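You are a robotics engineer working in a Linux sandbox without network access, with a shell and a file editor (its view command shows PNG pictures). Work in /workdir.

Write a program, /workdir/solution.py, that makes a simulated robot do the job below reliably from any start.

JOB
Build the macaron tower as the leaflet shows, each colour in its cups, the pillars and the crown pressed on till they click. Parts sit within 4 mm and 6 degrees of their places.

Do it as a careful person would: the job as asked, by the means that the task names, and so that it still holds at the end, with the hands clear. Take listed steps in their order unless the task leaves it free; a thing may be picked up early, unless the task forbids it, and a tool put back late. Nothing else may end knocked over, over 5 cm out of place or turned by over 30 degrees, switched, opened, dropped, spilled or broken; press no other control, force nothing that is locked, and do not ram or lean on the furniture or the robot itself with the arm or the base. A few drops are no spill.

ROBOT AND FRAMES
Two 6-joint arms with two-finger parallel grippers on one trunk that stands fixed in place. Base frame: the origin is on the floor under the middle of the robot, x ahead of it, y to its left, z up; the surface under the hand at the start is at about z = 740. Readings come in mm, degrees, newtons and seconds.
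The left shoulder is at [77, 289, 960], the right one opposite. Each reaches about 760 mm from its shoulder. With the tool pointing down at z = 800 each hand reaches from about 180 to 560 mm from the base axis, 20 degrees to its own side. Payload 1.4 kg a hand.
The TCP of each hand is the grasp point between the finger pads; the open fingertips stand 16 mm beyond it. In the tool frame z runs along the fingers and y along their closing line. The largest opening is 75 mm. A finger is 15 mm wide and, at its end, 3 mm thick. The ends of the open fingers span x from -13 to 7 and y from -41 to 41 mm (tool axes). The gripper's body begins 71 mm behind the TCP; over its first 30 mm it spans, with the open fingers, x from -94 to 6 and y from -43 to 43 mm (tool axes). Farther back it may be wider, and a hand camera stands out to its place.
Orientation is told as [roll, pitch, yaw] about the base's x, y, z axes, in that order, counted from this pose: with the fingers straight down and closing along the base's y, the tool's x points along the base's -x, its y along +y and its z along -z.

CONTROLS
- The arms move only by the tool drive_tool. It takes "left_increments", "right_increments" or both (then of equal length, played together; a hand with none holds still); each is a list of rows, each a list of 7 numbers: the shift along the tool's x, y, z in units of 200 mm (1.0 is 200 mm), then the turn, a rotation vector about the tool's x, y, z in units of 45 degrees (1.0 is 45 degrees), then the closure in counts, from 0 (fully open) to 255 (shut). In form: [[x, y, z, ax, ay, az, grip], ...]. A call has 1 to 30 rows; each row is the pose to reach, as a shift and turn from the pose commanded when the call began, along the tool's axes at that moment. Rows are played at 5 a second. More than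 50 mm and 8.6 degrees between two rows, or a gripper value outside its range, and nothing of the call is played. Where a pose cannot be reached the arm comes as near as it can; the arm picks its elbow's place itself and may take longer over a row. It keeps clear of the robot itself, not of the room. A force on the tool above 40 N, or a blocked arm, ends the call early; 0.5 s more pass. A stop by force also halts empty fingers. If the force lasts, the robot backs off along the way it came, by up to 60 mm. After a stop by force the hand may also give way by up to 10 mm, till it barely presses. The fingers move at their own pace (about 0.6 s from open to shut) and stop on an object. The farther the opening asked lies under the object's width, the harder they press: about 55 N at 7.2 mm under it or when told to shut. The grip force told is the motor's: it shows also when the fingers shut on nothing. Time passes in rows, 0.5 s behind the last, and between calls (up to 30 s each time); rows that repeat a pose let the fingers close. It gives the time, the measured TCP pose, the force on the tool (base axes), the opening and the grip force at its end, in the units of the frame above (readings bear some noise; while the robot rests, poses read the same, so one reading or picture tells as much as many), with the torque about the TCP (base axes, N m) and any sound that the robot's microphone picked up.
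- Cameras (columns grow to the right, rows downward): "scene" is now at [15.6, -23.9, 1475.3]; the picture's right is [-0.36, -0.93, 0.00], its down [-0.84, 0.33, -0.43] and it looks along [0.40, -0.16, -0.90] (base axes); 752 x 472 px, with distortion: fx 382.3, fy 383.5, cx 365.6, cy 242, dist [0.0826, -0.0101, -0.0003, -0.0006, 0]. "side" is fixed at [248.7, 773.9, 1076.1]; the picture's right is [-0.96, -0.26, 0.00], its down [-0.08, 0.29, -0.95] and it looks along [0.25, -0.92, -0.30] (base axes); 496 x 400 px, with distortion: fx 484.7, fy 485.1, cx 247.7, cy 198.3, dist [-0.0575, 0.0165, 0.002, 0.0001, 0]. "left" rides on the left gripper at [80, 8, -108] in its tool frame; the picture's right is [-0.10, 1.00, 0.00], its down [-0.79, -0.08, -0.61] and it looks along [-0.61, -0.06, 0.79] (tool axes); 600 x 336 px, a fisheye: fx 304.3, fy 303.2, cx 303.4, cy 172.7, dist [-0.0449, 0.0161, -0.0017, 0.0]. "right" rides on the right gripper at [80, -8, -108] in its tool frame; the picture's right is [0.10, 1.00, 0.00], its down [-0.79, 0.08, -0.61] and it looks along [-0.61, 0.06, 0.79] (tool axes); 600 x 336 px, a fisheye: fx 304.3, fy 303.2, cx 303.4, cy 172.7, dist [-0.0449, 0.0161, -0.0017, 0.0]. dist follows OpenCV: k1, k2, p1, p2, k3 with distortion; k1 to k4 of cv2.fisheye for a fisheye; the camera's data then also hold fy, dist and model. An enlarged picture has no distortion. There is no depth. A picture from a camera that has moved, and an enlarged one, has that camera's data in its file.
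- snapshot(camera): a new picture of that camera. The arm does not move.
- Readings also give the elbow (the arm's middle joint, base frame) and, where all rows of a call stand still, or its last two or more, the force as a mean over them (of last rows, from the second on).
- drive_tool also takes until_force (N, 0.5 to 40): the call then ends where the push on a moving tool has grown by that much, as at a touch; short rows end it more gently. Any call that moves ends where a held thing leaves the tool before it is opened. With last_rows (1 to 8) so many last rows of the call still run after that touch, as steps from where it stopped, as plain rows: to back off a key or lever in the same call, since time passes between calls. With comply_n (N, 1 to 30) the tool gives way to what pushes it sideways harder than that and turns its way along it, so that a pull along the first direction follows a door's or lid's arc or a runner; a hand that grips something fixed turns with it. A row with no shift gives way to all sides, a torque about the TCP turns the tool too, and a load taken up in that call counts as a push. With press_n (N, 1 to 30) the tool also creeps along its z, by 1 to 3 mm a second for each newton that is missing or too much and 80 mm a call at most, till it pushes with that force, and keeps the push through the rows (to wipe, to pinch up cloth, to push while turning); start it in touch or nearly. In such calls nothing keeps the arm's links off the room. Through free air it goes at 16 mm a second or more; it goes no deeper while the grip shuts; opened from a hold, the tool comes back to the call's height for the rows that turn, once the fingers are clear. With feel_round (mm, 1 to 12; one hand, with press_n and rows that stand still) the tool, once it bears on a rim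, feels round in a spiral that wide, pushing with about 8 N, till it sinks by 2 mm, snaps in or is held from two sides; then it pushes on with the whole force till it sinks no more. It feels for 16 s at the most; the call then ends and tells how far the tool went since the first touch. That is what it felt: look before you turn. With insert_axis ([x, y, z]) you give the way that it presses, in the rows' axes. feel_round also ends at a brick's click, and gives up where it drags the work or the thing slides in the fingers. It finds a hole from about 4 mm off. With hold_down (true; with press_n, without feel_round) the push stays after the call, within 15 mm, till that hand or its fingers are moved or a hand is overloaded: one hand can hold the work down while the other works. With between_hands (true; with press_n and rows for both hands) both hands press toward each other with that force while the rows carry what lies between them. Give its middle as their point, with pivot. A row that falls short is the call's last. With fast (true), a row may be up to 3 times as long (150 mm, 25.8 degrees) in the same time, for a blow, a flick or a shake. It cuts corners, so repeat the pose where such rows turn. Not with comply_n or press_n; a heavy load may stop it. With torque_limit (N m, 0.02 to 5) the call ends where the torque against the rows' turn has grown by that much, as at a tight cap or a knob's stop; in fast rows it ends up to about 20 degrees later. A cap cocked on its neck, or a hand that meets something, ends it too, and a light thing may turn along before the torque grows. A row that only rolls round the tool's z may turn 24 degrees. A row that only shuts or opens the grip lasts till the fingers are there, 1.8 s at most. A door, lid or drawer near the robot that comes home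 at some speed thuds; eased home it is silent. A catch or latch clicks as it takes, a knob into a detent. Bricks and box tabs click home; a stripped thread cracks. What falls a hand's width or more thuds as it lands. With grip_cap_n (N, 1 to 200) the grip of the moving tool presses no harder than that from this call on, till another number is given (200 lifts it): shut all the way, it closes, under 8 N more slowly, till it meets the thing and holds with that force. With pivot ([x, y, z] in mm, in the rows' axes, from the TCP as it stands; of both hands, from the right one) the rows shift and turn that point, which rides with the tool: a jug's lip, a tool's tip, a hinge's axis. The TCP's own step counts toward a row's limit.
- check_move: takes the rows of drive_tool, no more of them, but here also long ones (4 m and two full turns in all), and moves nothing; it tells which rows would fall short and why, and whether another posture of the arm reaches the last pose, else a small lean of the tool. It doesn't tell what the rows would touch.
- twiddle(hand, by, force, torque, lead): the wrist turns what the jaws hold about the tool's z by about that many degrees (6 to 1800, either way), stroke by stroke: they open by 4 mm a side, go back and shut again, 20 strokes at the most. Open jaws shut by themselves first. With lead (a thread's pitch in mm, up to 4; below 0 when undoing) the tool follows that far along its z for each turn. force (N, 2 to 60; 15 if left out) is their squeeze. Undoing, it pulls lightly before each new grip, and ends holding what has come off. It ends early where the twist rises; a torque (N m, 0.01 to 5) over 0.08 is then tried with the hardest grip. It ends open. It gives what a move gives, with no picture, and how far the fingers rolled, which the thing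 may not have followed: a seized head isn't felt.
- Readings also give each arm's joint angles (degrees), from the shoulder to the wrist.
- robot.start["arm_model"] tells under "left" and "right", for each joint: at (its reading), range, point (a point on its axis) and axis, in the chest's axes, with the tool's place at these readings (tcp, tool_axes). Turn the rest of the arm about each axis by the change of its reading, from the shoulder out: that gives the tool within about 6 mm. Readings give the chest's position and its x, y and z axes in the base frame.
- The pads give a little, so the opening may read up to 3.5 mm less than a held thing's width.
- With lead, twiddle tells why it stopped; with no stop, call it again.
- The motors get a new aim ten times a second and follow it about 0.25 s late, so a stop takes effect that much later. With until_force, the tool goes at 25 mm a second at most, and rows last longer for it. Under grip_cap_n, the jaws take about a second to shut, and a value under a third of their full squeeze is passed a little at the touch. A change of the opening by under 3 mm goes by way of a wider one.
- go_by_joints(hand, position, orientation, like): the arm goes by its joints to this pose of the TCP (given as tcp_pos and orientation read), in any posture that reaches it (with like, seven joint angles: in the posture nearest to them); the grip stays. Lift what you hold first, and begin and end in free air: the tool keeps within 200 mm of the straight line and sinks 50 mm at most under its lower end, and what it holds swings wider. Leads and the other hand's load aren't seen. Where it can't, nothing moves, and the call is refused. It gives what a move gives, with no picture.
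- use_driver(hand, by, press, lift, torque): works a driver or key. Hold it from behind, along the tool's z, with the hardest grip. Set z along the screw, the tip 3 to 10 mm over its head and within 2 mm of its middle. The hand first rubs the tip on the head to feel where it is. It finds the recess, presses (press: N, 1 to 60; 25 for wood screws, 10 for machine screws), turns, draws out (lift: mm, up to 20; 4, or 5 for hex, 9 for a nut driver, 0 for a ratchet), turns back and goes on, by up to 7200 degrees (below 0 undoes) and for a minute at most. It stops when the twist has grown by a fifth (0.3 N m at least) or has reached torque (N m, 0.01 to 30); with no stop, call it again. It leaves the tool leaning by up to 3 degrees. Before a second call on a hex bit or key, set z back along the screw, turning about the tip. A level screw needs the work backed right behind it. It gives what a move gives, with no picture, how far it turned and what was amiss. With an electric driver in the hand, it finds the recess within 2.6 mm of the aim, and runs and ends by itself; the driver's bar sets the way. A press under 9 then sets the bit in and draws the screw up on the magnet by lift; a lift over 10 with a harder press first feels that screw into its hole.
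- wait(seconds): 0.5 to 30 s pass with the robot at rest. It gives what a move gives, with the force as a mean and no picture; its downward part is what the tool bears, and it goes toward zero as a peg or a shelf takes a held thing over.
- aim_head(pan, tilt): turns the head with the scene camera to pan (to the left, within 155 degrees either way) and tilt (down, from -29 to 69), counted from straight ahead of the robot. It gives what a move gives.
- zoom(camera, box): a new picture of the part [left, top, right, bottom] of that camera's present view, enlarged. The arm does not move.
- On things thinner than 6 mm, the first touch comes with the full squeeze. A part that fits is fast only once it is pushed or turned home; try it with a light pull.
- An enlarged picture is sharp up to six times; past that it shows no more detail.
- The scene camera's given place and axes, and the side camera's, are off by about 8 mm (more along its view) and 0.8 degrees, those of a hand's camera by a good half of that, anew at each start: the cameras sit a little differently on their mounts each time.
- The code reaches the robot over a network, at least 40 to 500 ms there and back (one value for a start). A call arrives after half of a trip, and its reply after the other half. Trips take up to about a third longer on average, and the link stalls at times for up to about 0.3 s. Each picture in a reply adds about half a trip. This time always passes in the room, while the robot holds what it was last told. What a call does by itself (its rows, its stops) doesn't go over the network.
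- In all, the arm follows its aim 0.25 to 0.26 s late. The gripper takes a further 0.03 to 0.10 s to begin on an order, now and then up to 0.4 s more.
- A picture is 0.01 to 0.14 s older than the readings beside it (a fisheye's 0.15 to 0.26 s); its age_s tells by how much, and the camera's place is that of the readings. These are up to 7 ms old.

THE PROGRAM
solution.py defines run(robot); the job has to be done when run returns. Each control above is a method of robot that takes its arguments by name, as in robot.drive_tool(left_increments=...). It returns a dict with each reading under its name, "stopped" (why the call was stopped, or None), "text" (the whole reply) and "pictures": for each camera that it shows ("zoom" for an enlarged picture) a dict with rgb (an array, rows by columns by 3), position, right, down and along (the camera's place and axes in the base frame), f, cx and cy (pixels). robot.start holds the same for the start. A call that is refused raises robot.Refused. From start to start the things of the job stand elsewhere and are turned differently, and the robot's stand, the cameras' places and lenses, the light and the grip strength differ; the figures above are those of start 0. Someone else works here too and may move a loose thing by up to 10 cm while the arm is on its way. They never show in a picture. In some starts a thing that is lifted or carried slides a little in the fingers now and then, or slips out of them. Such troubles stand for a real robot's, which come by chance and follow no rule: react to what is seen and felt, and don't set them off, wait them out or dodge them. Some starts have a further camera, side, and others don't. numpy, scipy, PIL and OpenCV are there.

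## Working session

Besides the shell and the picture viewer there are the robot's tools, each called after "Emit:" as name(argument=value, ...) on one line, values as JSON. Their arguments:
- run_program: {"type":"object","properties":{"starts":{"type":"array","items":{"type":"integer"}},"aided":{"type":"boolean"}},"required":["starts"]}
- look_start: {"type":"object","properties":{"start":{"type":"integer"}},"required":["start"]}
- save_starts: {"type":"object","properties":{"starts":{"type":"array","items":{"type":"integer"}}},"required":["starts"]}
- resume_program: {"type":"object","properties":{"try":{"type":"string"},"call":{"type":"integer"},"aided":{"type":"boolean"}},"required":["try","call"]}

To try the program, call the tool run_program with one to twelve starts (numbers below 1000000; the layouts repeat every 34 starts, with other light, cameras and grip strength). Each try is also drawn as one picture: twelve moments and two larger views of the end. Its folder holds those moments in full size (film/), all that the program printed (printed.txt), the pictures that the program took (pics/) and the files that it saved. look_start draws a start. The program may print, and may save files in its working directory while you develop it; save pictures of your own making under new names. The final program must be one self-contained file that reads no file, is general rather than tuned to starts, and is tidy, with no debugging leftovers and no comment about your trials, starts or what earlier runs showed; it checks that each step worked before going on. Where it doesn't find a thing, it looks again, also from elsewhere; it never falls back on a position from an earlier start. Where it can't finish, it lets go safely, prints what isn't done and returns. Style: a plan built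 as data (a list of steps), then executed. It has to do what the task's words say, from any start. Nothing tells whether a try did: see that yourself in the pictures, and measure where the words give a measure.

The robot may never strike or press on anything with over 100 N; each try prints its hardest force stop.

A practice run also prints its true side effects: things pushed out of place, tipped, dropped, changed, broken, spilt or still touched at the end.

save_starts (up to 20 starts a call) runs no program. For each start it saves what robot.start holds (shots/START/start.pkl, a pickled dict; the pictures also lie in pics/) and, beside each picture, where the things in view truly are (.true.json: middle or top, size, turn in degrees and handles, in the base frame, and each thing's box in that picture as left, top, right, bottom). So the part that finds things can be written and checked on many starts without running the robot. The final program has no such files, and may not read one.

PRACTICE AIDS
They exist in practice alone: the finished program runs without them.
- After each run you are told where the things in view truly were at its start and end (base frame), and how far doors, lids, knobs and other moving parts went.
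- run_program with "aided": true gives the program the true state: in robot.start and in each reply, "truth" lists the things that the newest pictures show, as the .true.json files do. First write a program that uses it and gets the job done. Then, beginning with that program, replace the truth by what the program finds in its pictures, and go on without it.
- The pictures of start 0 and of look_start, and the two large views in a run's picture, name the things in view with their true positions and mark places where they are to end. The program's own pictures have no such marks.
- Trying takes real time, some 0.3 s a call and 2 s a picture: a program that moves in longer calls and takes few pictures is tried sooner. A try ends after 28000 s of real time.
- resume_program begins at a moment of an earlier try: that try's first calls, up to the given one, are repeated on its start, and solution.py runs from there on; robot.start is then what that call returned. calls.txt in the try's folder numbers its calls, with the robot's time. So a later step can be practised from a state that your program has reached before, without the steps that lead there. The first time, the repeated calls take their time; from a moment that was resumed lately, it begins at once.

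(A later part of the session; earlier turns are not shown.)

View /workdir/dev/t.png

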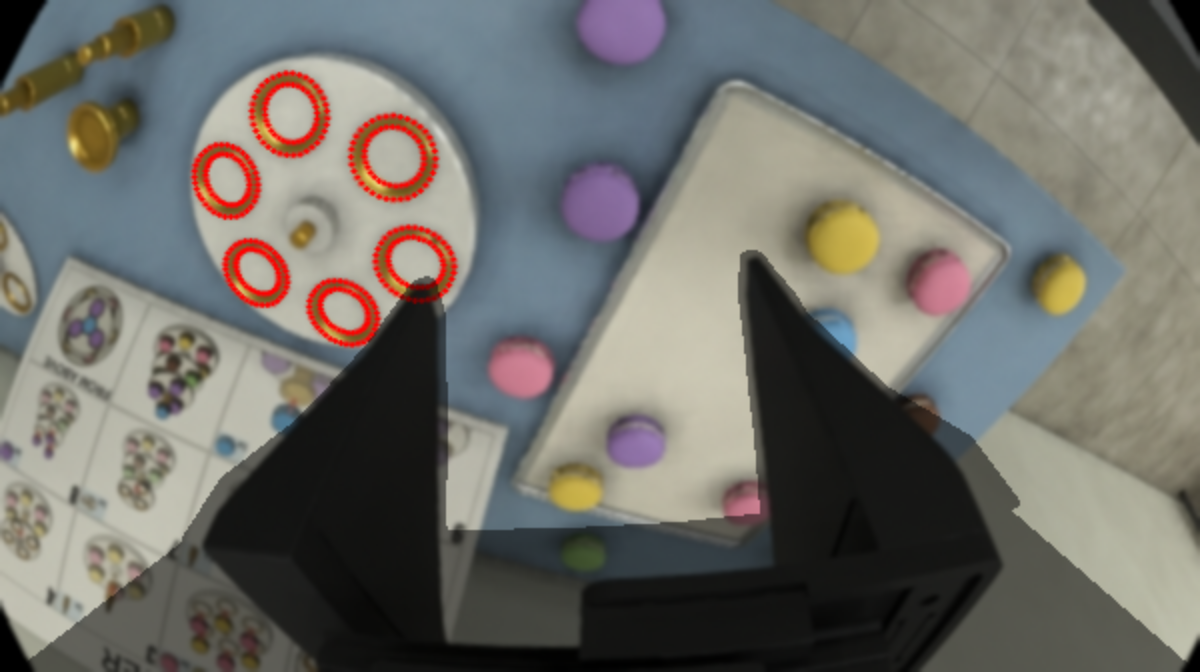

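```bash
cd /workdir && ls -la . dev src runs | head -100 && cat src/10_head.py src/20_geom.py
```

```text
.:
total 44
drwxr-xr-x  8 agent agent 4096 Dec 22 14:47 .
drwxr-xr-x 22 root  root  4096 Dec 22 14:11 ..
drwxr-xr-x  2 agent agent 4096 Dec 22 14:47 dev
drwxr-xr-x  2 agent agent 4096 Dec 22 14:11 pics
drwxr-xr-x 12 agent agent 4096 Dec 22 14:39 runs
drwxr-xr-x 36 agent agent 4096 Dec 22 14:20 shots
-rw-r--r--  1 agent agent 5173 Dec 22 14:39 solution.py
drwxr-xr-x  2 agent agent 4096 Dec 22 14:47 src
drwxr-xr-x  3 agent agent 4096 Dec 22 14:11 start0

dev:
total 7416
drwxr-xr-x 2 agent agent    4096 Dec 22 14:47 .
drwxr-xr-x 8 agent agent    4096 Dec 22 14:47 ..
-rw-r--r-- 1 agent agent     740 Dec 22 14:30 a1.py
-rw-r--r-- 1 agent agent     599 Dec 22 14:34 a2.py
-rw-r--r-- 1 agent agent    2200 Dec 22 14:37 a3.py
-rw-r--r-- 1 agent agent     284 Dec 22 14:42 a4.py
-rw-r--r-- 1 agent agent    3102 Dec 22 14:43 a5.py
-rw-r--r-- 1 agent agent    1687 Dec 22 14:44 a6.py
-rw-r--r-- 1 agent agent    1678 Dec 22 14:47 a7.py
-rw-r--r-- 1 agent agent    1060 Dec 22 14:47 base.py
-rw-r--r-- 1 agent agent   67146 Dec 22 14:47 cal.pkl
-rw-r--r-- 1 agent agent   83793 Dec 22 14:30 cal0.pkl
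-rw-r--r-- 1 agent agent    1143 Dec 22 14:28 e1.py
-rw-r--r-- 1 agent agent    1211 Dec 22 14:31 e2.py
-rw-r--r-- 1 agent agent    1383 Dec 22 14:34 e3.py
-rw-r--r-- 1 agent agent    1542 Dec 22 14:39 e4.py
-rw-r--r-- 1 agent agent     593 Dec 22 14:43 fing.pkl
-rw-r--r-- 1 agent agent    1199 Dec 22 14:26 kin0.py
-rw-r--r-- 1 agent agent 2758769 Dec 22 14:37 leaflet.png
-rw-r--r-- 1 agent agent    3631 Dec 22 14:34 lib0.py
-rw-r--r-- 1 agent agent     714 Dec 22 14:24 reach.py
-rw-r--r-- 1 agent agent 2643647 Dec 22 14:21 s1.png
-rw-r--r-- 1 agent agent     554 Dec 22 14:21 sheet.py
-rw-r--r-- 1 agent agent     818 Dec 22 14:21 summ.py
-rw-r--r-- 1 agent agent  746838 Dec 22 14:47 t.png
-rw-r--r-- 1 agent agent 1184409 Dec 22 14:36 t2.png
-rw-r--r-- 1 agent agent     674 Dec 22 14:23 tile.py
-rw-r--r-- 1 agent agent    4943 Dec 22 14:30 vis0.py

runs:
total 48
drwxr-xr-x 12 agent agent 4096 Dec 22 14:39 .
drwxr-xr-x  8 agent agent 4096 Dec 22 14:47 ..
drwxr-xr-x  4 agent agent 4096 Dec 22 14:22 003_start0
drwxr-xr-x  4 agent agent 4096 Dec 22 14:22 004_start0
drwxr-xr-x  3 agent agent 4096 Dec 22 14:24 005_start11
drwxr-xr-x  4 agent agent 4096 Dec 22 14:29 006_start0
drwxr-xr-x  4 agent agent 4096 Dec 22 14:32 007_start0
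drwxr-xr-x  4 agent agent 4096 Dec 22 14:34 008_start0
drwxr-xr-x  4 agent agent 4096 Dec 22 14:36 009_start0
drwxr-xr-x  4 agent agent 4096 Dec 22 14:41 010_start0
drwxr-xr-x  4 agent agent 4096 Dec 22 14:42 010_start1
drwxr-xr-x  4 agent agent 4096 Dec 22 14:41 010_start4

src:
total 36
drwxr-xr-x 2 agent agent  4096 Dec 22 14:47 .
drwxr-xr-x 8 agent agent  4096 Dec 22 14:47 ..
-rw-r--r-- 1 agent agent  3256 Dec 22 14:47 10_head.py
-rw-r--r-- 1 agent agent  5412 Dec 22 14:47 20_geom.py
-rw-r--r-- 1 agent agent 13160 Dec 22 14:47 30_view.py
"""Builds the macaron tower that the leaflet shows.

Each hand camera is calibrated against its own fingers, and each arm against the tower's base. Things are
found by colour and then located by fitting their outlines. The right hand builds; whatever lies beyond its
easy reach is first brought nearer. Lengths are in mm and angles in degrees.
"""
import itertools
from dataclasses import dataclass, field

import cv2
import numpy as np
from scipy.ndimage import distance_transform_edt, map_coordinates
from scipy.optimize import least_squares
from scipy.spatial.transform import Rotation

# ---------------------------------------------------------------------------------------------- the job

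# The leaflet's steps. A cup's angle is counted round the tower, as in the leaflet's view from above.
PLAN = [
    ("fill", "pink", "base", 0), ("fill", "yellow", "base", 60), ("fill", "pink", "base", 120),
    ("fill", "yellow", "base", 180), ("fill", "pink", "base", 240), ("fill", "yellow", "base", 300),
    ("press", "long pillar", "base"),
    ("stack", "large tier", "long pillar"),
    ("fill", "green", "large tier", 45), ("fill", "brown", "large tier", 135),
    ("fill", "green", "large tier", 225), ("fill", "brown", "large tier", 315),
    ("press", "short pillar", "large tier"),
    ("stack", "small tier", "short pillar"),
    ("fill", "purple", "small tier", 30), ("fill", "purple", "small tier", 150),
    ("fill", "purple", "small tier", 270),
    ("press", "crown", "small tier"),
    ("fill", "blue", "crown", 0),
]

TABLE = 740.0
UP = np.array([0.0, 0.0, 1.0])


@dataclass(frozen=True)
class Shape:
    """A round part. Its origin is the middle of its underside; a solid is a list of (radius, height)."""
    colour: str
    solids: tuple
    cups: tuple = ()
    cup_circle: float = 0.0
    floor: float = 0.0

    @property
    def radius(self):
        return max(r for solid in self.solids for r, _ in solid)

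    @property
    def height(self):
        return max(z for solid in self.solids for _, z in solid)


def cylinder(radius, low, high, bevel=0.7):
    return (radius, low), (radius, high - bevel), (radius - bevel, high)


def pillar(body):
    return Shape("gold", (cylinder(13, 0, body), cylinder(8, body, body + 22, 1.2),
                          cylinder(6, body + 22, body + 36, 1.2)))


CUP_INNER, CUP_LIP, CUP_OUTER, CUP_HEIGHT = 17.3, 22.5, 23.7, 5.0
MACARON = ((11, 0.2), (16, 1.8), (19, 4.3), (20.3, 8), (20.3, 18), (19, 21.7), (16, 24.2), (11, 25.6), (3, 26))
FLAVOURS = ("pink", "yellow", "green", "brown", "purple", "blue")
SHAPES = {
    "base": Shape("white", (cylinder(99, 0, 18, 2), cylinder(15.5, 18, 30), cylinder(6, 30, 44, 1.2)),
                  (0, 60, 120, 180, 240, 300), 67.0, 18.0),
    "large tier": Shape("white", (cylinder(80, 0, 4), cylinder(15, 4, 22)), (45, 135, 225, 315), 52.0, 4.0),
    "small tier": Shape("white", (cylinder(70, 0, 4), cylinder(15, 4, 22)), (30, 150, 270), 42.0, 4.0),
    "long pillar": pillar(50),
    "short pillar": pillar(36),
    "crown": Shape("gold", (cylinder(13, 0, 28), ((15, 28), (24, 33), (24, 38))), (0,), 0.0, 33.0),
    **{flavour: Shape(flavour, (MACARON,)) for flavour in FLAVOURS},
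}


class Trouble(Exception):
    """A step did not come off."""


# ---------------------------------------------------------------------------------------------- geometry

def turn(vector):
    """The rotation matrix of a rotation vector."""
    return Rotation.from_rotvec(vector, degrees=True).as_matrix()


def turn_of(matrix):
    return Rotation.from_matrix(matrix).as_rotvec(degrees=True)


def about_x(angle):
    c, s = np.cos(np.radians(angle)), np.sin(np.radians(angle))
    return np.array([[1, 0, 0], [0, c, -s], [0, s, c]])


def about_y(angle):
    c, s = np.cos(np.radians(angle)), np.sin(np.radians(angle))
    return np.array([[c, 0, s], [0, 1, 0], [-s, 0, c]])


def about_z(angle):
    c, s = np.cos(np.radians(angle)), np.sin(np.radians(angle))
    return np.array([[c, -s, 0], [s, c, 0], [0, 0, 1]])


def unit(vectors):
    return vectors / (np.linalg.norm(vectors, axis=-1, keepdims=True) + 1e-12)


def heading(vector):
    return np.degrees(np.arctan2(vector[1], vector[0]))


def toward(angle):
    return about_z(angle)[:, 0]


def wrap(angle, period=360):
    return (angle + period / 2) % period - period / 2


def flat_distance(a, b):
    return float(np.hypot(a[0] - b[0], a[1] - b[1]))


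def circle(count):
    angles = np.linspace(0, 2 * np.pi, count, endpoint=False)
    return np.stack([np.cos(angles), np.sin(angles), 0 * angles], -1)


class Pose:
    """A place p and axes R (as columns)."""

    def __init__(self, p, R=None):
        self.p = np.array(p, float)
        self.R = np.eye(3) if R is None else R

    def __matmul__(self, other):
        return Pose(self.at(other.p), self.R @ other.R)

    def at(self, points):
        return np.asarray(points, float) @ self.R.T + self.p

    def local(self, points):
        return (np.asarray(points, float) - self.p) @ self.R

    def inverse(self):
        return Pose(-self.p @ self.R, self.R.T)

    def shifted(self, shift):
        return Pose(self.p + shift, self.R)

    def nudged(self, change):
        return Pose(self.p + change[:3], turn(change[3:6]) @ self.R)

    def change_to(self, other):
        return np.r_[other.p - self.p, turn_of(other.R @ self.R.T)]

    @property
    def yaw(self):
        return heading(self.R[:, 0])

    @property
    def tilt(self):
        return np.degrees(np.arccos(np.clip(self.R[2, 2], -1, 1)))


# ---------------------------------------------------------------------------------------------- the arms' joints

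TOOL_DOWN = np.diag([-1.0, 1.0, -1.0])
SIDE = {"left": -1, "right": 1}
SHOULDER = {"left": np.array([60.0, 300.0, 960.0]), "right": np.array([60.0, -300.0, 960.0])}
UPPER_ARM, FOREARM, WRIST = 264.0, np.array([245.0, 0.0, 60.0]), 74.0
WRIST_TO_TCP = np.array([44.0, 0.0, 166.3])
JOINT_RANGE = np.array([[-148, 173], [-88, 118], [2, 175], [-88, 88], [2, 178], [-118, 118]])


def tool_axes(bearing, pitch, roll=0.0):
    """The fingers point down, are swung out by pitch toward the bearing, and rolled about their own length."""
    return about_z(bearing) @ about_y(-pitch) @ about_z(roll) @ TOOL_DOWN


def chain(hand, q):
    """The tool's pose and the places of shoulder, elbow, forearm's end and wrist at the joint angles q."""
    side = SIDE[hand]
    plane = about_z(side * q[0])
    shoulder = SHOULDER[hand] + 20 * plane[:, 0]
    elbow = shoulder + UPPER_ARM * (plane @ about_y(q[1]))[:, 2]
    knuckle = elbow + plane @ about_y(q[1] + q[2] - 90) @ FOREARM
    axes = plane @ about_y(q[1] + q[2] + q[3] - 180)
    wrist = knuckle - WRIST * axes[:, 2]
    tool = axes @ about_x(-side * (q[4] - 90)) @ about_z(-side * q[5]) @ TOOL_DOWN
    return Pose(wrist + tool @ WRIST_TO_TCP, tool), (shoulder, elbow, knuckle, wrist), axes


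def forward(hand, q):
    return chain(hand, q)[0]


def inverse(hand, pose):
    """The joint angles for a pose, elbow up; None where it is too far."""
    side = SIDE[hand]
    wrist = pose.at(-WRIST_TO_TCP) - SHOULDER[hand]
    bearing = heading(wrist)
    m = about_z(-bearing) @ pose.R @ TOOL_DOWN
    pitch = np.arctan2(m[0, 2], m[2, 2])
    swing, spin = np.degrees([np.arcsin(-m[1, 2]), np.arctan2(m[1, 0], m[1, 1])])
    out, up = np.hypot(wrist[0], wrist[1]) - 20 + WRIST * np.sin(pitch), wrist[2] + WRIST * np.cos(pitch)
    span, fore = np.hypot(out, up), np.linalg.norm(FOREARM)
    if not 60 < span < UPPER_ARM + fore:
        return None
    lift = np.arctan2(out, up) - np.arccos((UPPER_ARM ** 2 + span ** 2 - fore ** 2) / (2 * UPPER_ARM * span))
    bend = (np.pi - np.arccos((UPPER_ARM ** 2 + fore ** 2 - span ** 2) / (2 * UPPER_ARM * fore))
            + np.arctan2(FOREARM[2], FOREARM[0]))
    lift, bend, pitch = np.degrees([lift, bend, pitch])
    return np.array([side * bearing, lift, bend, pitch + 180 - lift - bend, 90 - side * swing, -side * spin])


def gravity_arms(hand, q):
    """How hard the arm's weight turns each joint; about 1 at full stretch."""
    tool, (shoulder, elbow, knuckle, wrist), axes = chain(hand, q)
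    pitch_axis = axes[:, 1]
    grip = tool.at([-44, 0, -110])
    masses = [(1.4, (shoulder + elbow) / 2), (1.2, (elbow + knuckle) / 2), (0.7, (knuckle + wrist) / 2), (0.8, grip)]

    def torque(point, axis, beyond):
        return sum(mass * np.cross(place - point, -UP) @ axis for mass, place in masses[beyond:])

    return np.array([0, torque(shoulder, pitch_axis, 0) / 1500, torque(elbow, pitch_axis, 1) / 650,
                     torque(knuckle, pitch_axis, 2) / 130, torque(wrist, -SIDE[hand] * axes[:, 0], 3) / 45, 0])
```

```bash
cd /workdir && cat src/30_view.py && cat dev/base.py dev/lib0.py dev/a7.py dev/e4.py
```

```text
# ---------------------------------------------------------------------------------------------- pictures

# Tints as (log red/green, log blue/green), with the table's own tint as the point of reference.
TINT = {name: np.array(tint) for name, tint in {
    "table": (-0.15, 0.10), "white": (0.03, -0.08), "gold": (0.25, -0.83), "pink": (0.50, 0.12),
    "yellow": (0.14, -0.84), "green": (-0.22, -0.56), "brown": (0.35, -0.31), "purple": (0.25, 0.37),
    "blue": (-0.42, 0.21)}.items()}


def finger_outline(opening):
    """The two fingers' outlines as the hand camera sees them, in tool axes."""
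    one = np.array([(7, 16.0, -32), (7, 12.7, -24), (7, 9.3, -16), (7, 6.8, -8), (7, 5.5, 0), (7, 4.15, 8),
                    (7, 2.85, 15), (7, 2.4, 16), (7, 0, 16), (-2.5, 0, 16), (-6.2, 0, 13), (-10.9, 0, 8),
                    (-17.7, 0, 0), (-24.7, 0, -10), (-30.9, 0, -20), (-37.3, 0, -30)]) + [0, opening / 2, 0]
    return one, one * [1, -1, 1]


def tints(rgb):
    logs = np.log(rgb.astype(float) + 4)
    return np.stack([logs[..., 0] - logs[..., 1], logs[..., 2] - logs[..., 1]], -1)


class View:
    """A hand camera's picture, with the camera's calibrated pose."""

    def __init__(self, picture, tool, mount, opening, cast=0.0):
        self.tool, self.camera, self.opening = tool, tool @ mount, opening
        self.focal = np.array([picture["f"], picture.get("fy", picture["f"])])
        self.centre = np.array([picture["cx"], picture["cy"]])
        self.bend = picture["dist"] if picture.get("model") == "fisheye" else None
        self.rgb = cv2.GaussianBlur(picture["rgb"].astype(np.float32), (0, 0), 0.8)
        self.value = self.rgb.max(-1)
        self.tint = tints(self.rgb) - cast
        self.shape = self.value.shape
        self.likenesses = {}

    def fisheye_gain(self, angle):
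        return 1 + sum(k * angle ** (2 * i + 2) for i, k in enumerate(self.bend))

    def project(self, points, camera=None):
        local = (camera or self.camera).local(points)
        if self.bend is None:
            return local[..., :2] / np.maximum(local[..., 2:], 1.0) * self.focal + self.centre
        off = np.hypot(local[..., 0], local[..., 1]) + 1e-9
        angle = np.minimum(np.arctan2(off, local[..., 2]), 1.6)
        return local[..., :2] * (angle * self.fisheye_gain(angle) / off)[..., None] * self.focal + self.centre

    def rays(self, pixels):
        xy = (np.asarray(pixels, float) - self.centre) / self.focal
        if self.bend is None:
            return unit(np.concatenate([xy, np.ones_like(xy[..., :1])], -1)) @ self.camera.R.T
        angle = bent = np.linalg.norm(xy, axis=-1, keepdims=True) + 1e-9
        for _ in range(5):
            angle = bent / self.fisheye_gain(angle)
        return np.concatenate([xy * np.sin(angle) / bent, np.cos(angle)], -1) @ self.camera.R.T

    def on_level(self, pixels, z):
        rays = self.rays(pixels)
        return self.camera.p + rays * (z - self.camera.p[2]) / np.minimum(rays[..., 2:], -1e-3)

    def scale(self, point):
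        """Pixels for each mm at a point."""
        across = unit(np.cross(point - self.camera.p, self.camera.R[:, 1]))
        return float(np.linalg.norm(self.project(point + across) - self.project(point)))

    def sample(self, image, pixels, outside=0.0):
        return map_coordinates(image, [pixels[..., 1], pixels[..., 0]], order=1, cval=outside, output=float)

    def likeness(self, colour):
        """For each pixel: 1 where it has that colour, 0 on white or on the table, less on other colours."""
        if colour not in self.likenesses:
            if colour == "white":
                self.likenesses[colour] = np.minimum(self.value / np.percentile(self.value, 90), 1.2) * 1.5
            else:
                origin = TINT["table" if colour == "blue" else "white"]
                span = np.linalg.norm(TINT[colour] - origin)
                way = (TINT[colour] - origin) / span
                offset = self.tint - origin
                aside = np.maximum(np.abs(offset @ [way[1], -way[0]]) - 0.2 * span, 0)
                self.likenesses[colour] = np.maximum(np.minimum(offset @ way, span) - aside, -0.5 * span) / span
        return self.likenesses[colour]

    def paint(self, mask, outline):
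        cv2.fillPoly(mask, [np.round(np.clip(outline, -4000, 4000)).astype(np.int32)], 1)

    def hidden(self, solids=(), margin=1.5):
        """Where the hand or the given solids (clouds of points) block the view."""
        mask = np.zeros(self.shape, np.uint8)
        for side, outline in zip((1, -1), finger_outline(self.opening)):
            root = np.array([(-48, 0, -45), (-60, 0, -60), (7, 0, -60), (7, 30, -60), (7, 27, -46)])
            root = (root + [0, self.opening / 2, 0]) * [1, side, 1]
            self.paint(mask, self.project(self.tool.at(np.vstack([outline, root]))))
        palm = [(7, y, -56) for y in np.linspace(-62, 62, 9)] + [(30, y, -100) for y in np.linspace(62, -62, 9)]
        self.paint(mask, self.project(self.tool.at(palm)))
        for cloud in solids:
            self.paint(mask, cv2.convexHull(self.project(cloud).astype(np.float32))[:, 0])
        size = int(round(margin * self.focal[0] / 160))
        mask = cv2.dilate(mask, cv2.getStructuringElement(cv2.MORPH_ELLIPSE, (2 * size + 1,) * 2))
        mask[self.value < 10] = 1
        return mask


# ---------------------------------------------------------------------------------------------- outlines

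def cloud(solid, middle=(0, 0, 0)):
    ring = circle(96 if solid[0][0] > 50 else 48)
    return np.vstack([ring * radius + UP * z for radius, z in solid]) + middle


def clouds(name, pose):
    return [pose.at(cloud(solid)) for solid in SHAPES[name].solids]


def cup_places(name):
    shape = SHAPES[name]
    return [toward(angle) * shape.cup_circle + UP * shape.floor for angle in shape.cups]


def silhouette(view, pose, points, count):
    """Points along a convex solid's outline, in its own axes, and the outline's outward normals in the picture."""
    pixels = view.project(pose.at(points))
    order = cv2.convexHull(pixels.astype(np.float32), returnPoints=False)[:, 0]
    order = np.r_[order, order[0]]
    length = np.r_[0, np.cumsum(np.linalg.norm(np.diff(pixels[order], axis=0), axis=1))]
    at = np.linspace(0, length[-1], count, endpoint=False)

    def along(values, where):
        return np.stack([np.interp(where % (length[-1] + 1e-9), length, v) for v in values[order].T], -1)

    step = length[-1] / count / 3
    tangents = unit(along(pixels, at + step) - along(pixels, at - step))
    normals = tangents[:, ::-1] * [1, -1]
    if np.sum(normals * (along(pixels, at) - pixels.mean(0))) < 0:
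        normals = -normals
    return along(points, at), normals


def outline_of(view, name, pose):
    """The edges by which a part is located: points in its own axes, normals in the picture, and their colour."""
    shape = SHAPES[name]
    pieces = []
    if shape.colour == "white":
        eye = pose.local(view.camera.p)
        for middle in cup_places(name):
            pieces.append(silhouette(view, pose, cloud(cylinder(CUP_OUTER, 0, CUP_HEIGHT), middle), 36))
            ways = circle(32)
            steep = ways @ (eye - middle) - CUP_INNER > (eye - middle)[2] * (CUP_LIP - CUP_INNER) / CUP_HEIGHT
            points = middle + np.where(steep[:, None], ways * CUP_LIP + UP * CUP_HEIGHT, ways * CUP_INNER)
            tangents = unit(view.project(pose.at(points + np.cross(UP, ways))) - view.project(pose.at(points)))
            pieces.append((points, tangents[:, ::-1] * [1, -1]))
        covers = [cloud(solid) for solid in shape.solids[1:]]
        owners = [None] * len(pieces)
    else:
        covers = [cloud(solid) for solid in shape.solids]
        pieces = [silhouette(view, pose, points, 72 if len(covers) == 1 else 48) for points in covers]
        owners = range(len(pieces))
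    hulls = [cv2.convexHull(view.project(pose.at(points)).astype(np.float32)) for points in covers]
    kept = []
    for (points, normals), owner in zip(pieces, owners):
        pixels = view.project(pose.at(points))
        free = np.ones(len(points), bool)
        for index, hull in enumerate(hulls):
            if index != owner:
                free &= [cv2.pointPolygonTest(hull, (float(u), float(v)), True) < -1.5 for u, v in pixels]
        kept.append((points[free], normals[free]))
    return np.vstack([p for p, _ in kept]), np.vstack([n for _, n in kept])


def find_edges(view, colour, pixels, normals, reach, hidden):
    """Looks along each normal for the place where the colour ends. Gives the offsets, and which can be seen
    and which were found."""
    steps = np.arange(-reach - 2.5, reach + 2.6, 0.5)
    line = pixels[:, None] + steps[:, None] * normals[:, None]
    like = view.sample(view.likeness(colour), line)
    blocked = view.sample(hidden, line, 1.0) > 0
    drop = like[:, :-6] - like[:, 6:]
    slope = like[:, 2:-4] - like[:, 4:-2]
    usable = (like[:, :-6] > 0.4) & (drop > 0.3) & ~blocked[:, :-6] & ~blocked[:, 6:]
    steps = steps[3:-3]
    best = np.argmax(np.where(usable, slope * (1 - 0.3 * (steps / steps[-1]) ** 2), -1)[:, 1:-1], axis=1) + 1
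    rows = np.arange(len(best))
    before, peak, after = (slope[rows, best + k] for k in (-1, 0, 1))
    offsets = steps[best] + 0.5 * np.clip(0.5 * (before - after) / (before - 2 * peak + after - 1e-9), -1, 1)
    return offsets, ~blocked[:, blocked.shape[1] // 2], usable[rows, best]


@dataclass
class Fit:
    pose: Pose
    share: float = 0.0            # of the visible outline, the part where an edge lies
    seen: float = 0.0             # of the whole outline, the part that is visible
    information: np.ndarray = None

    @property
    def good(self):
        return self.share > 0.6 and self.seen > 0.15


def fit_outline(view, name, guess, spread, covers=(), reach=5.0, expected=None):
    """Moves a part's outline onto the picture's edges. spread says how far its place (3) and turn (3) may lie
    from the expected pose; covers are clouds of what stands before it."""
    colour = "gold" if SHAPES[name].colour == "white" else SHAPES[name].colour
    hidden, scale, pose = view.hidden(covers), view.scale(guess.p), guess
    expected, spread = expected or guess, np.maximum(spread, 1e-3)
    noise = 0.5 + 0.25 * scale
    fit = Fit(guess)
    for span in (reach, reach, reach / 2, 1.5, 1.2):
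        points, normals = outline_of(view, name, pose)
        pixels = view.project(pose.at(points))
        offsets, visible, found = find_edges(view, colour, pixels, normals, max(2.0, span * scale), hidden)
        if found.sum() < 10:
            return Fit(guess, 0.0, float(visible.mean()))
        points, normals, offsets, pixels = points[found], normals[found], offsets[found], pixels[found]
        slopes = np.stack([np.sum((view.project(pose.nudged(0.01 * way).at(points)) - pixels) * normals, 1) / 0.01
                           for way in np.eye(6)] + [np.ones(len(points))], -1)
        prior = np.diag(1 / np.r_[spread, 0.4 if SHAPES[name].colour == "white" else 0.05] ** 2)
        pull = prior @ np.r_[pose.change_to(expected), 0]
        change = np.zeros(7)
        for width in (4, 2, 1, 1, 1):
            weights = 1 / (1 + ((offsets - slopes @ change) / (width * noise)) ** 2) / (2 * noise) ** 2
            information = slopes.T @ (slopes * weights[:, None])
            change = np.linalg.solve(information + prior, slopes.T @ (weights * offsets) + pull)
        pose = pose.nudged(change)
        on_edge = np.abs(offsets - slopes @ change) < 1.6 * noise
        information = information[:6, :6] - np.outer(information[6, :6], information[6, :6]) / (information + prior)[6, 6]
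        fit = Fit(pose, on_edge.sum() / max(visible.sum(), on_edge.sum(), 1), float(visible.mean()), information)
    return fit


def nominal_mount(hand):
    side = SIDE[hand]
    along, right = unit(np.array([-0.609, 0.0605 * side, 0.791])), np.array([0.0975 * side, 0.995, 0.0])
    right = unit(right - along * (right @ along))
    return Pose([80, -8 * side, -108], np.array([right, np.cross(along, right), along]).T)


def fit_mount(view, mount):
    """The camera's true place on the hand, from where the open fingers show; and the fit's error in pixels."""
    dark = view.value < np.mean(np.percentile(view.value, [12, 70]))
    distance = np.where(dark, 0.5 - distance_transform_edt(dark), distance_transform_edt(~dark) - 0.5)
    distance = cv2.GaussianBlur(distance, (0, 0), 0.7)
    points = np.vstack([np.linspace(a, b, 4, endpoint=False) for outline in finger_outline(view.opening)
                        for a, b in zip(outline, outline[1:])])

    def misses(change):
        return view.sample(distance, view.project(points, mount.nudged(change)), 10.0)

    grid = (np.r_[shift, 0, 0, 0] for shift in itertools.product(range(-12, 13, 3), repeat=3))
    start = min(grid, key=lambda change: np.minimum(np.abs(misses(change)), 10).sum())
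    change = least_squares(lambda x: np.r_[misses(x) / 2, x[:3] / 5, x[3:] / 0.08], start,
                           loss="soft_l1", f_scale=0.5).x
    return mount.nudged(change), float(np.median(np.abs(misses(change))))


import glob,pickle,json,sys
exec(''.join(open(f).read() for f in sorted(glob.glob('/workdir/src/*.py'))))
np.set_printoptions(precision=2,suppress=True,linewidth=200)
def load(run): return pickle.load(open(f'/workdir/runs/{run}/log.pkl','rb'))
def truth(s):
    T={}
    for f in glob.glob(f'/workdir/shots/{s%34}/pics/*.true.json'):
        for t in json.load(open(f))['things']: T[(t['name'],tuple(t['centre']))]=t
    return [(n.replace(' display macaron','').replace('tower ',''),Pose([*c[:2],t['foot_top_z'][0]],about_z(t['yaw']))) for (n,c),t in T.items()]
def readpose(l,h): return Pose(l[h+'_tcp_pos'],Rotation.from_euler('xyz',l[h+'_orientation'],degrees=True).as_matrix()@TOOL_DOWN)
def pic(e): return list(e['r']['pictures'].values())[0]
def draw(view,items,im=None):
    im=view.rgb[...,::-1].astype('u1').copy() if im is None else im
    for n,p in items:
        P,N=outline_of(view,n,p)
        for u in view.project(p.at(P)):
            if abs(u).max()<3000: cv2.circle(im,(int(u[0]*8),int(u[1]*8)),7,(0,0,255),-1,cv2.LINE_AA,3)
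    return im
import pickle, time
import numpy as np, cv2
from scipy.spatial.transform import Rotation as Rot
np.set_printoptions(precision=1,suppress=True,linewidth=200)
R0=np.diag([-1.,1,-1])
def rot(o): return Rot.from_euler('xyz',o,degrees=True).as_matrix()@R0
def rpy(R): return Rot.from_matrix(R@R0).as_euler('xyz',degrees=True)
def Rz(a): return Rot.from_euler('z',a,degrees=True).as_matrix()
def Ry(a): return Rot.from_euler('y',a,degrees=True).as_matrix()
def tool(az,pitch,spin=0): return Rz(az)@Ry(-pitch)@Rz(spin)@R0
FOOT={'left':np.array([60.,300]),'right':np.array([60.,-300])}
def azim(h,p):
    d=np.array(p[:2])-FOOT[h]; return np.degrees(np.arctan2(d[1],d[0]))
LOG=[]
class Bot:
    def __init__(s,robot):
        s.robot=robot; s.last=robot.start; s.grip={'left':0,'right':0}
        s.cmd={h:(np.array(s.last[h+'_tcp_pos']),rot(s.last[h+'_orientation'])) for h in ('left','right')}
    def note(s,kind,r,**k):
        if 'left_tcp_pos' in r: s.last=r
        LOG.append(dict(kind=kind,r=r,last={a:b for a,b in s.last.items() if a!='pictures'},cmd=dict(s.cmd),**k)); return r
    def pose(s,h): return np.array(s.last[h+'_tcp_pos']),rot(s.last[h+'_orientation'])
    def go(s,h,p,R):
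        r=s.robot.go_by_joints(hand=h,position=[float(x) for x in p],orientation=[float(x) for x in rpy(R)])
        s.cmd[h]=(np.array(p,float),R); return s.note('go',r)
    def move(s,h,p=None,R=None,grip=None,step=30,hold=0,**k):
        p0,Ra=s.cmd[h]
        p=p0 if p is None else np.array(p,float); R=Ra if R is None else R
        if grip is not None: s.grip[h]=grip
        d=Ra.T@(p-p0); w=Rot.from_matrix(Ra.T@R).as_rotvec(degrees=True)
        n=int(max(1,np.ceil(np.linalg.norm(d)/step),np.ceil(np.linalg.norm(w)/7)))
        rows=[[*map(float,d*t/200),*map(float,w*t/45),s.grip[h]] for t in [*(np.arange(1,n+1)/n),*[1]*hold]]
        r=s.robot.drive_tool(**{h+'_increments':rows},**k)
        s.cmd[h]=(p,R); return s.note('move',r)
    def show(s,h,tag=''):
        p,R=s.pose(h); pc,Rc=s.cmd[h]
        print(tag,'t',s.last['t'],'p',p,'err',p-pc,'rerr',Rot.from_matrix(R@Rc.T).as_rotvec(degrees=True),'F',s.last[h+'_contact_force'],'q',s.last[h+'_joint angles'],'w',s.last[h+'_grip_width'],s.last['stopped'] or '')
    def snap(s,c,**k): return s.note('snap',s.robot.snapshot(camera=c),cam=c,**k)
    def zoom(s,c,box,**k): return s.note('zoom',s.robot.zoom(camera=c,box=[float(b) for b in box]),cam=c,box=box,**k)
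    def wait(s,t): return s.note('wait',s.robot.wait(seconds=t))
def dump():
    pickle.dump(LOG,open('log.pkl','wb'))
def Rx(a): return Rot.from_euler('x',a,degrees=True).as_matrix()
SG={'left':-1,'right':1}
LIM=np.array([[-148,173],[-88,118],[2,175],[-88,88],[2,178],[-118,118]])
def fk(h,q):
    s=SG[h]; A=Rz(s*q[0]); p=np.array([*FOOT[h],960])+A@[20,0,0]
    p=p+A@Ry(q[1])@[0,0,264]; p=p+A@Ry(q[1]+q[2]-90)@[245,0,60]
    H=A@Ry(q[1]+q[2]+q[3]-180); p=p+H@[0,0,-74]
    R=H@Rx(-s*(q[4]-90))@Rz(-s*q[5])@R0
    return p+R@[44,0,166.3],R
def ik(h,p,R):
    s=SG[h]; W=np.array(p)-R@[44,0,166.3]-[*FOOT[h],960]; a=np.degrees(np.arctan2(W[1],W[0]))
    b,c,d=Rot.from_matrix(Rz(-a)@R@R0).as_euler('YXZ',degrees=True)
    r=np.hypot(W[0],W[1])-20+74*np.sin(np.radians(b)); z=W[2]+74*np.cos(np.radians(b))
    L=np.hypot(245,60); D=np.hypot(r,z)
    if D>264+L: return None
    q2=np.degrees(np.arctan2(r,z)-np.arccos((264**2+D*D-L*L)/(2*264*D)))
    q3=180-np.degrees(np.arccos((264**2+L*L-D*D)/(2*264*L))-np.arctan2(60,245))
    q=np.array([s*a,q2,q3,b+180-q2-q3,90-s*c,-s*d])
    return q if ((q>=LIM[:,0])&(q<=LIM[:,1])).all() else None
def joints(r,h): return np.array(r[h+'_joint angles'])[[0,1,3,4,5,6]]
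exec(open('dev/base.py').read())
import time
def holes(view):
    m=(view.likeness('gold')>.5).astype('u1');cs,h=cv2.findContours(m,cv2.RETR_CCOMP,cv2.CHAIN_APPROX_NONE)
    return [c[:,0].astype(float) for c,hh in zip(cs,h[0]) if hh[3]>=0 and len(c)>25]
out={}
for s in (0,1,4):
    L=load(f'010_start{s}');B=dict(truth(s))['base'];M={}
    for e in L:
        if e.get('tag')=='fingers':
            h=e['cam'];m=nominal_mount(h);v=View(pic(e),Pose([0,0,0]),m,e['last'][h+'_grip_width']);M[h],err=fit_mount(v,m);print(s,h,m.change_to(M[h]),err)
    for e in L:
        if e.get('tag') in('cal',):
            h=e['cam'];T=readpose(e['last'],h);v=View(pic(e),T,M[h],75)
            C=np.array([v.on_level(c,758).mean(0) for c in holes(v)]);W=B.at(cup_places('base'));D=np.linalg.norm(C[:,None]-W,axis=-1);j=D.argmin(1);ok=D.min(1)<38
            if ok.sum()<3: print('few');continue
            U=v.project(C[ok]);x=least_squares(lambda x:np.r_[(v.project(B.nudged(x).at(cup_places('base'))[j[ok]])-U).ravel(),x[:3]/20,x[3:]/3],np.zeros(6),loss='soft_l1').x
            t=time.time();f=fit_outline(v,'base',B.nudged(x),[30,30,30,9,9,9],reach=3)
            if s==0: print(h,'%.2f %.2f %.2fs'%(f.share,f.seen,time.time()-t),B.change_to(f.pose),np.sqrt(np.diag(np.linalg.inv(f.information))))
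            if f.good: out.setdefault((s,h),[]).append((inverse(h,T),v.camera.inverse()@f.pose,f.information,v.camera,M[h],B));last=(v,f)
pickle.dump({k:[(q,(r.p,r.R),I,(c.p,c.R),(m.p,m.R),(B.p,B.R)) for q,r,I,c,m,B in o] for k,o in out.items()},open('dev/cal.pkl','wb'))
v,f=last;im=draw(v,[('base',f.pose)]);im[v.hidden()>0]//=2;cv2.imwrite('dev/t.png',cv2.resize(im,None,fx=2,fy=2))
def camdir(h,p,R,P):
    c=p+R@[80,-8*SG[h],-108]; d=R.T@(P-c); return np.linalg.norm(d),np.degrees(np.arctan2(-d[0],d[2])),np.degrees(np.arctan2(d[1],np.hypot(d[0],d[2])))
def run(robot):
    b=Bot(robot); t0=time.time()
    T={t['name']:np.array(t['centre']) for t in robot.start['truth']}; B=T['tower base']
    park={'right':[260,-470,990],'left':[260,470,990]}
    for h in park: b.go(h,park[h],tool(0,0))
    rng=np.random.default_rng(1)
    for h,poses in (('right',[([230,-520,1000],-15,0),([330,-560,1040],-15,22),([330,-200,1040],0,22),([230,-200,1000],0,0)]),('left',[([230,170,1000],0,0),([340,150,1040],0,22)])):
        for p,az,pitch in poses:
            b.move(h,p,tool(az,pitch),hold=1,step=45); b.snap(h,tag='survey')
            if p==[330,-200,1040]: b.zoom(h,[150,0,450,300],tag='leaflet')
            if p in([230,-520,1000],[230,170,1000]): b.zoom(h,[170,60,430,320],tag='fingers')
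        n=0
        while CAL and n<16:
            p=np.array([rng.uniform(220,B[0]+60),B[1]+rng.uniform(-300,330),rng.uniform(880,1000)])
            R=tool(azim(h,p)+rng.uniform(-25,25),rng.uniform(-15,45),rng.uniform(-95,95))
            q=ik(h,p,R)
            if q is None or abs(q[5])>105 or (h=='left' and p[1]<-200) or (h=='right' and p[1]>120): continue
            D,a,l=camdir(h,p,R,B)
            if D>380 or not 15<a<32 or abs(l)>35 or (p+R@[88,0,-119])[0]<190: continue
            b.go(h,p,R); b.wait(0.5); b.snap(h,tag='cal'); n+=1
        b.go(h,park[h],tool(0,0))
    print('wall',time.time()-t0)
    dump()
CAL=True
```

View /workdir/start0/pics/000_scene.png

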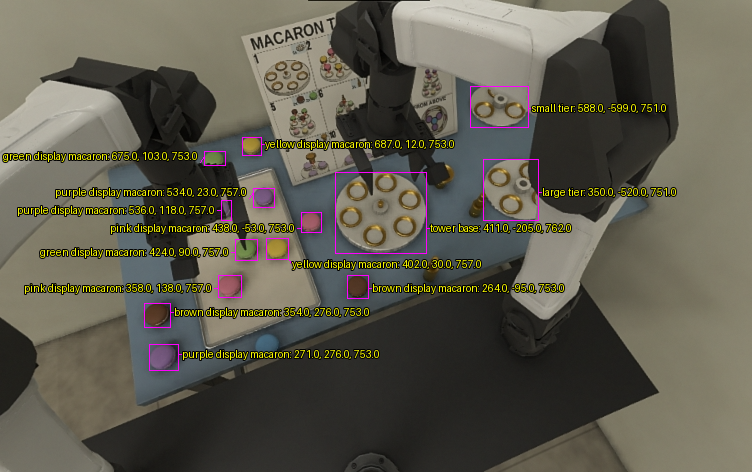

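View /workdir/start0/pics/000_side.png

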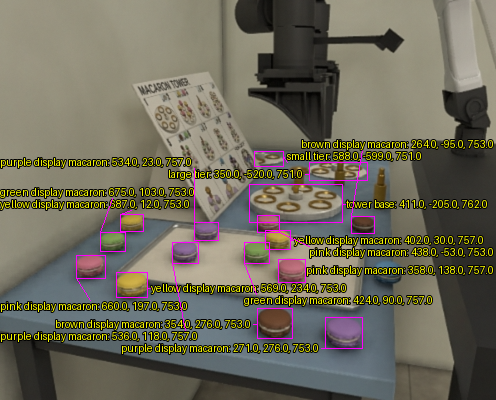

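```bash
cd /workdir && cat dev/tile.py && ls runs/010_start0/pics | head -60 && ls runs/009_start0/pics && python3 -c "
import cv2
im=cv2.imread('dev/leaflet.png');print(im.shape);cv2.imwrite('dev/t.png',cv2.resize(im,None,fx=.6,fy=.6,interpolation=cv2.INTER_AREA))"
```

```text
import sys,cv2,numpy as np
out=sys.argv[1]; n=int(sys.argv[2]); fs=sys.argv[3:]
sc=1
if fs[0].startswith('x'): sc=float(fs[0][1:]); fs=fs[1:]
ims=[]
for f in fs:
    im=cv2.imread(f)
    if sc!=1: im=cv2.resize(im,None,fx=sc,fy=sc,interpolation=cv2.INTER_AREA if sc<1 else cv2.INTER_CUBIC)
    p=f.split('/'); cv2.putText(im,(p[-3][-8:]+' ' if len(p)>2 else '')+p[-1][:-4],(3,12),0,0.4,(0,0,255),1)
    ims.append(im)
h=max(i.shape[0] for i in ims); w=max(i.shape[1] for i in ims)
ims=[cv2.copyMakeBorder(i,0,h-i.shape[0],0,w-i.shape[1],0) for i in ims]
while len(ims)%n: ims.append(ims[0]*0)
cv2.imwrite(out,np.vstack([np.hstack(ims[i:i+n]) for i in range(0,len(ims),n)]))
000_left.json
000_left.png
000_right.json
000_right.png
000_scene.json
000_scene.png
000_side.json
000_side.png
004_right.json
004_right.png
005_zoom.json
005_zoom.png
008_right.json
008_right.png
010_right.json
010_right.png
011_zoom.json
011_zoom.png
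013_right.json
013_right.png
017_right.json
017_right.png
020_right.json
020_right.png
024_right.json
024_right.png
027_right.json
027_right.png
031_right.json
031_right.png
034_right.json
034_right.png
038_right.json
038_right.png
041_right.json
041_right.png
045_right.json
045_right.png
048_right.json
048_right.png
052_right.json
052_right.png
055_right.json
055_right.png
059_right.json
059_right.png
062_right.json
062_right.png
066_right.json
066_right.png
069_right.json
069_right.png
073_left.json
073_left.png
074_zoom.json
074_zoom.png
076_left.json
076_left.png
080_left.json
080_left.png
000_left.json
000_left.png
000_right.json
000_right.png
000_scene.json
000_scene.png
000_side.json
000_side.png
003_zoom.json
003_zoom.png
004_zoom.json
004_zoom.png
005_zoom.json
005_zoom.png
006_zoom.json
006_zoom.png
007_zoom.json
007_zoom.png
008_zoom.json
008_zoom.png
009_zoom.json
009_zoom.png
012_right.json
012_right.png
014_right.json
014_right.png
016_right.json
016_right.png
019_right.json
019_right.png
021_right.json
021_right.png
023_zoom.json
023_zoom.png
026_zoom.json
026_zoom.png
028_zoom.json
028_zoom.png
030_zoom.json
030_zoom.png
034_left.json
034_left.png
037_left.json
037_left.png
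(1200, 1600, 3)
```

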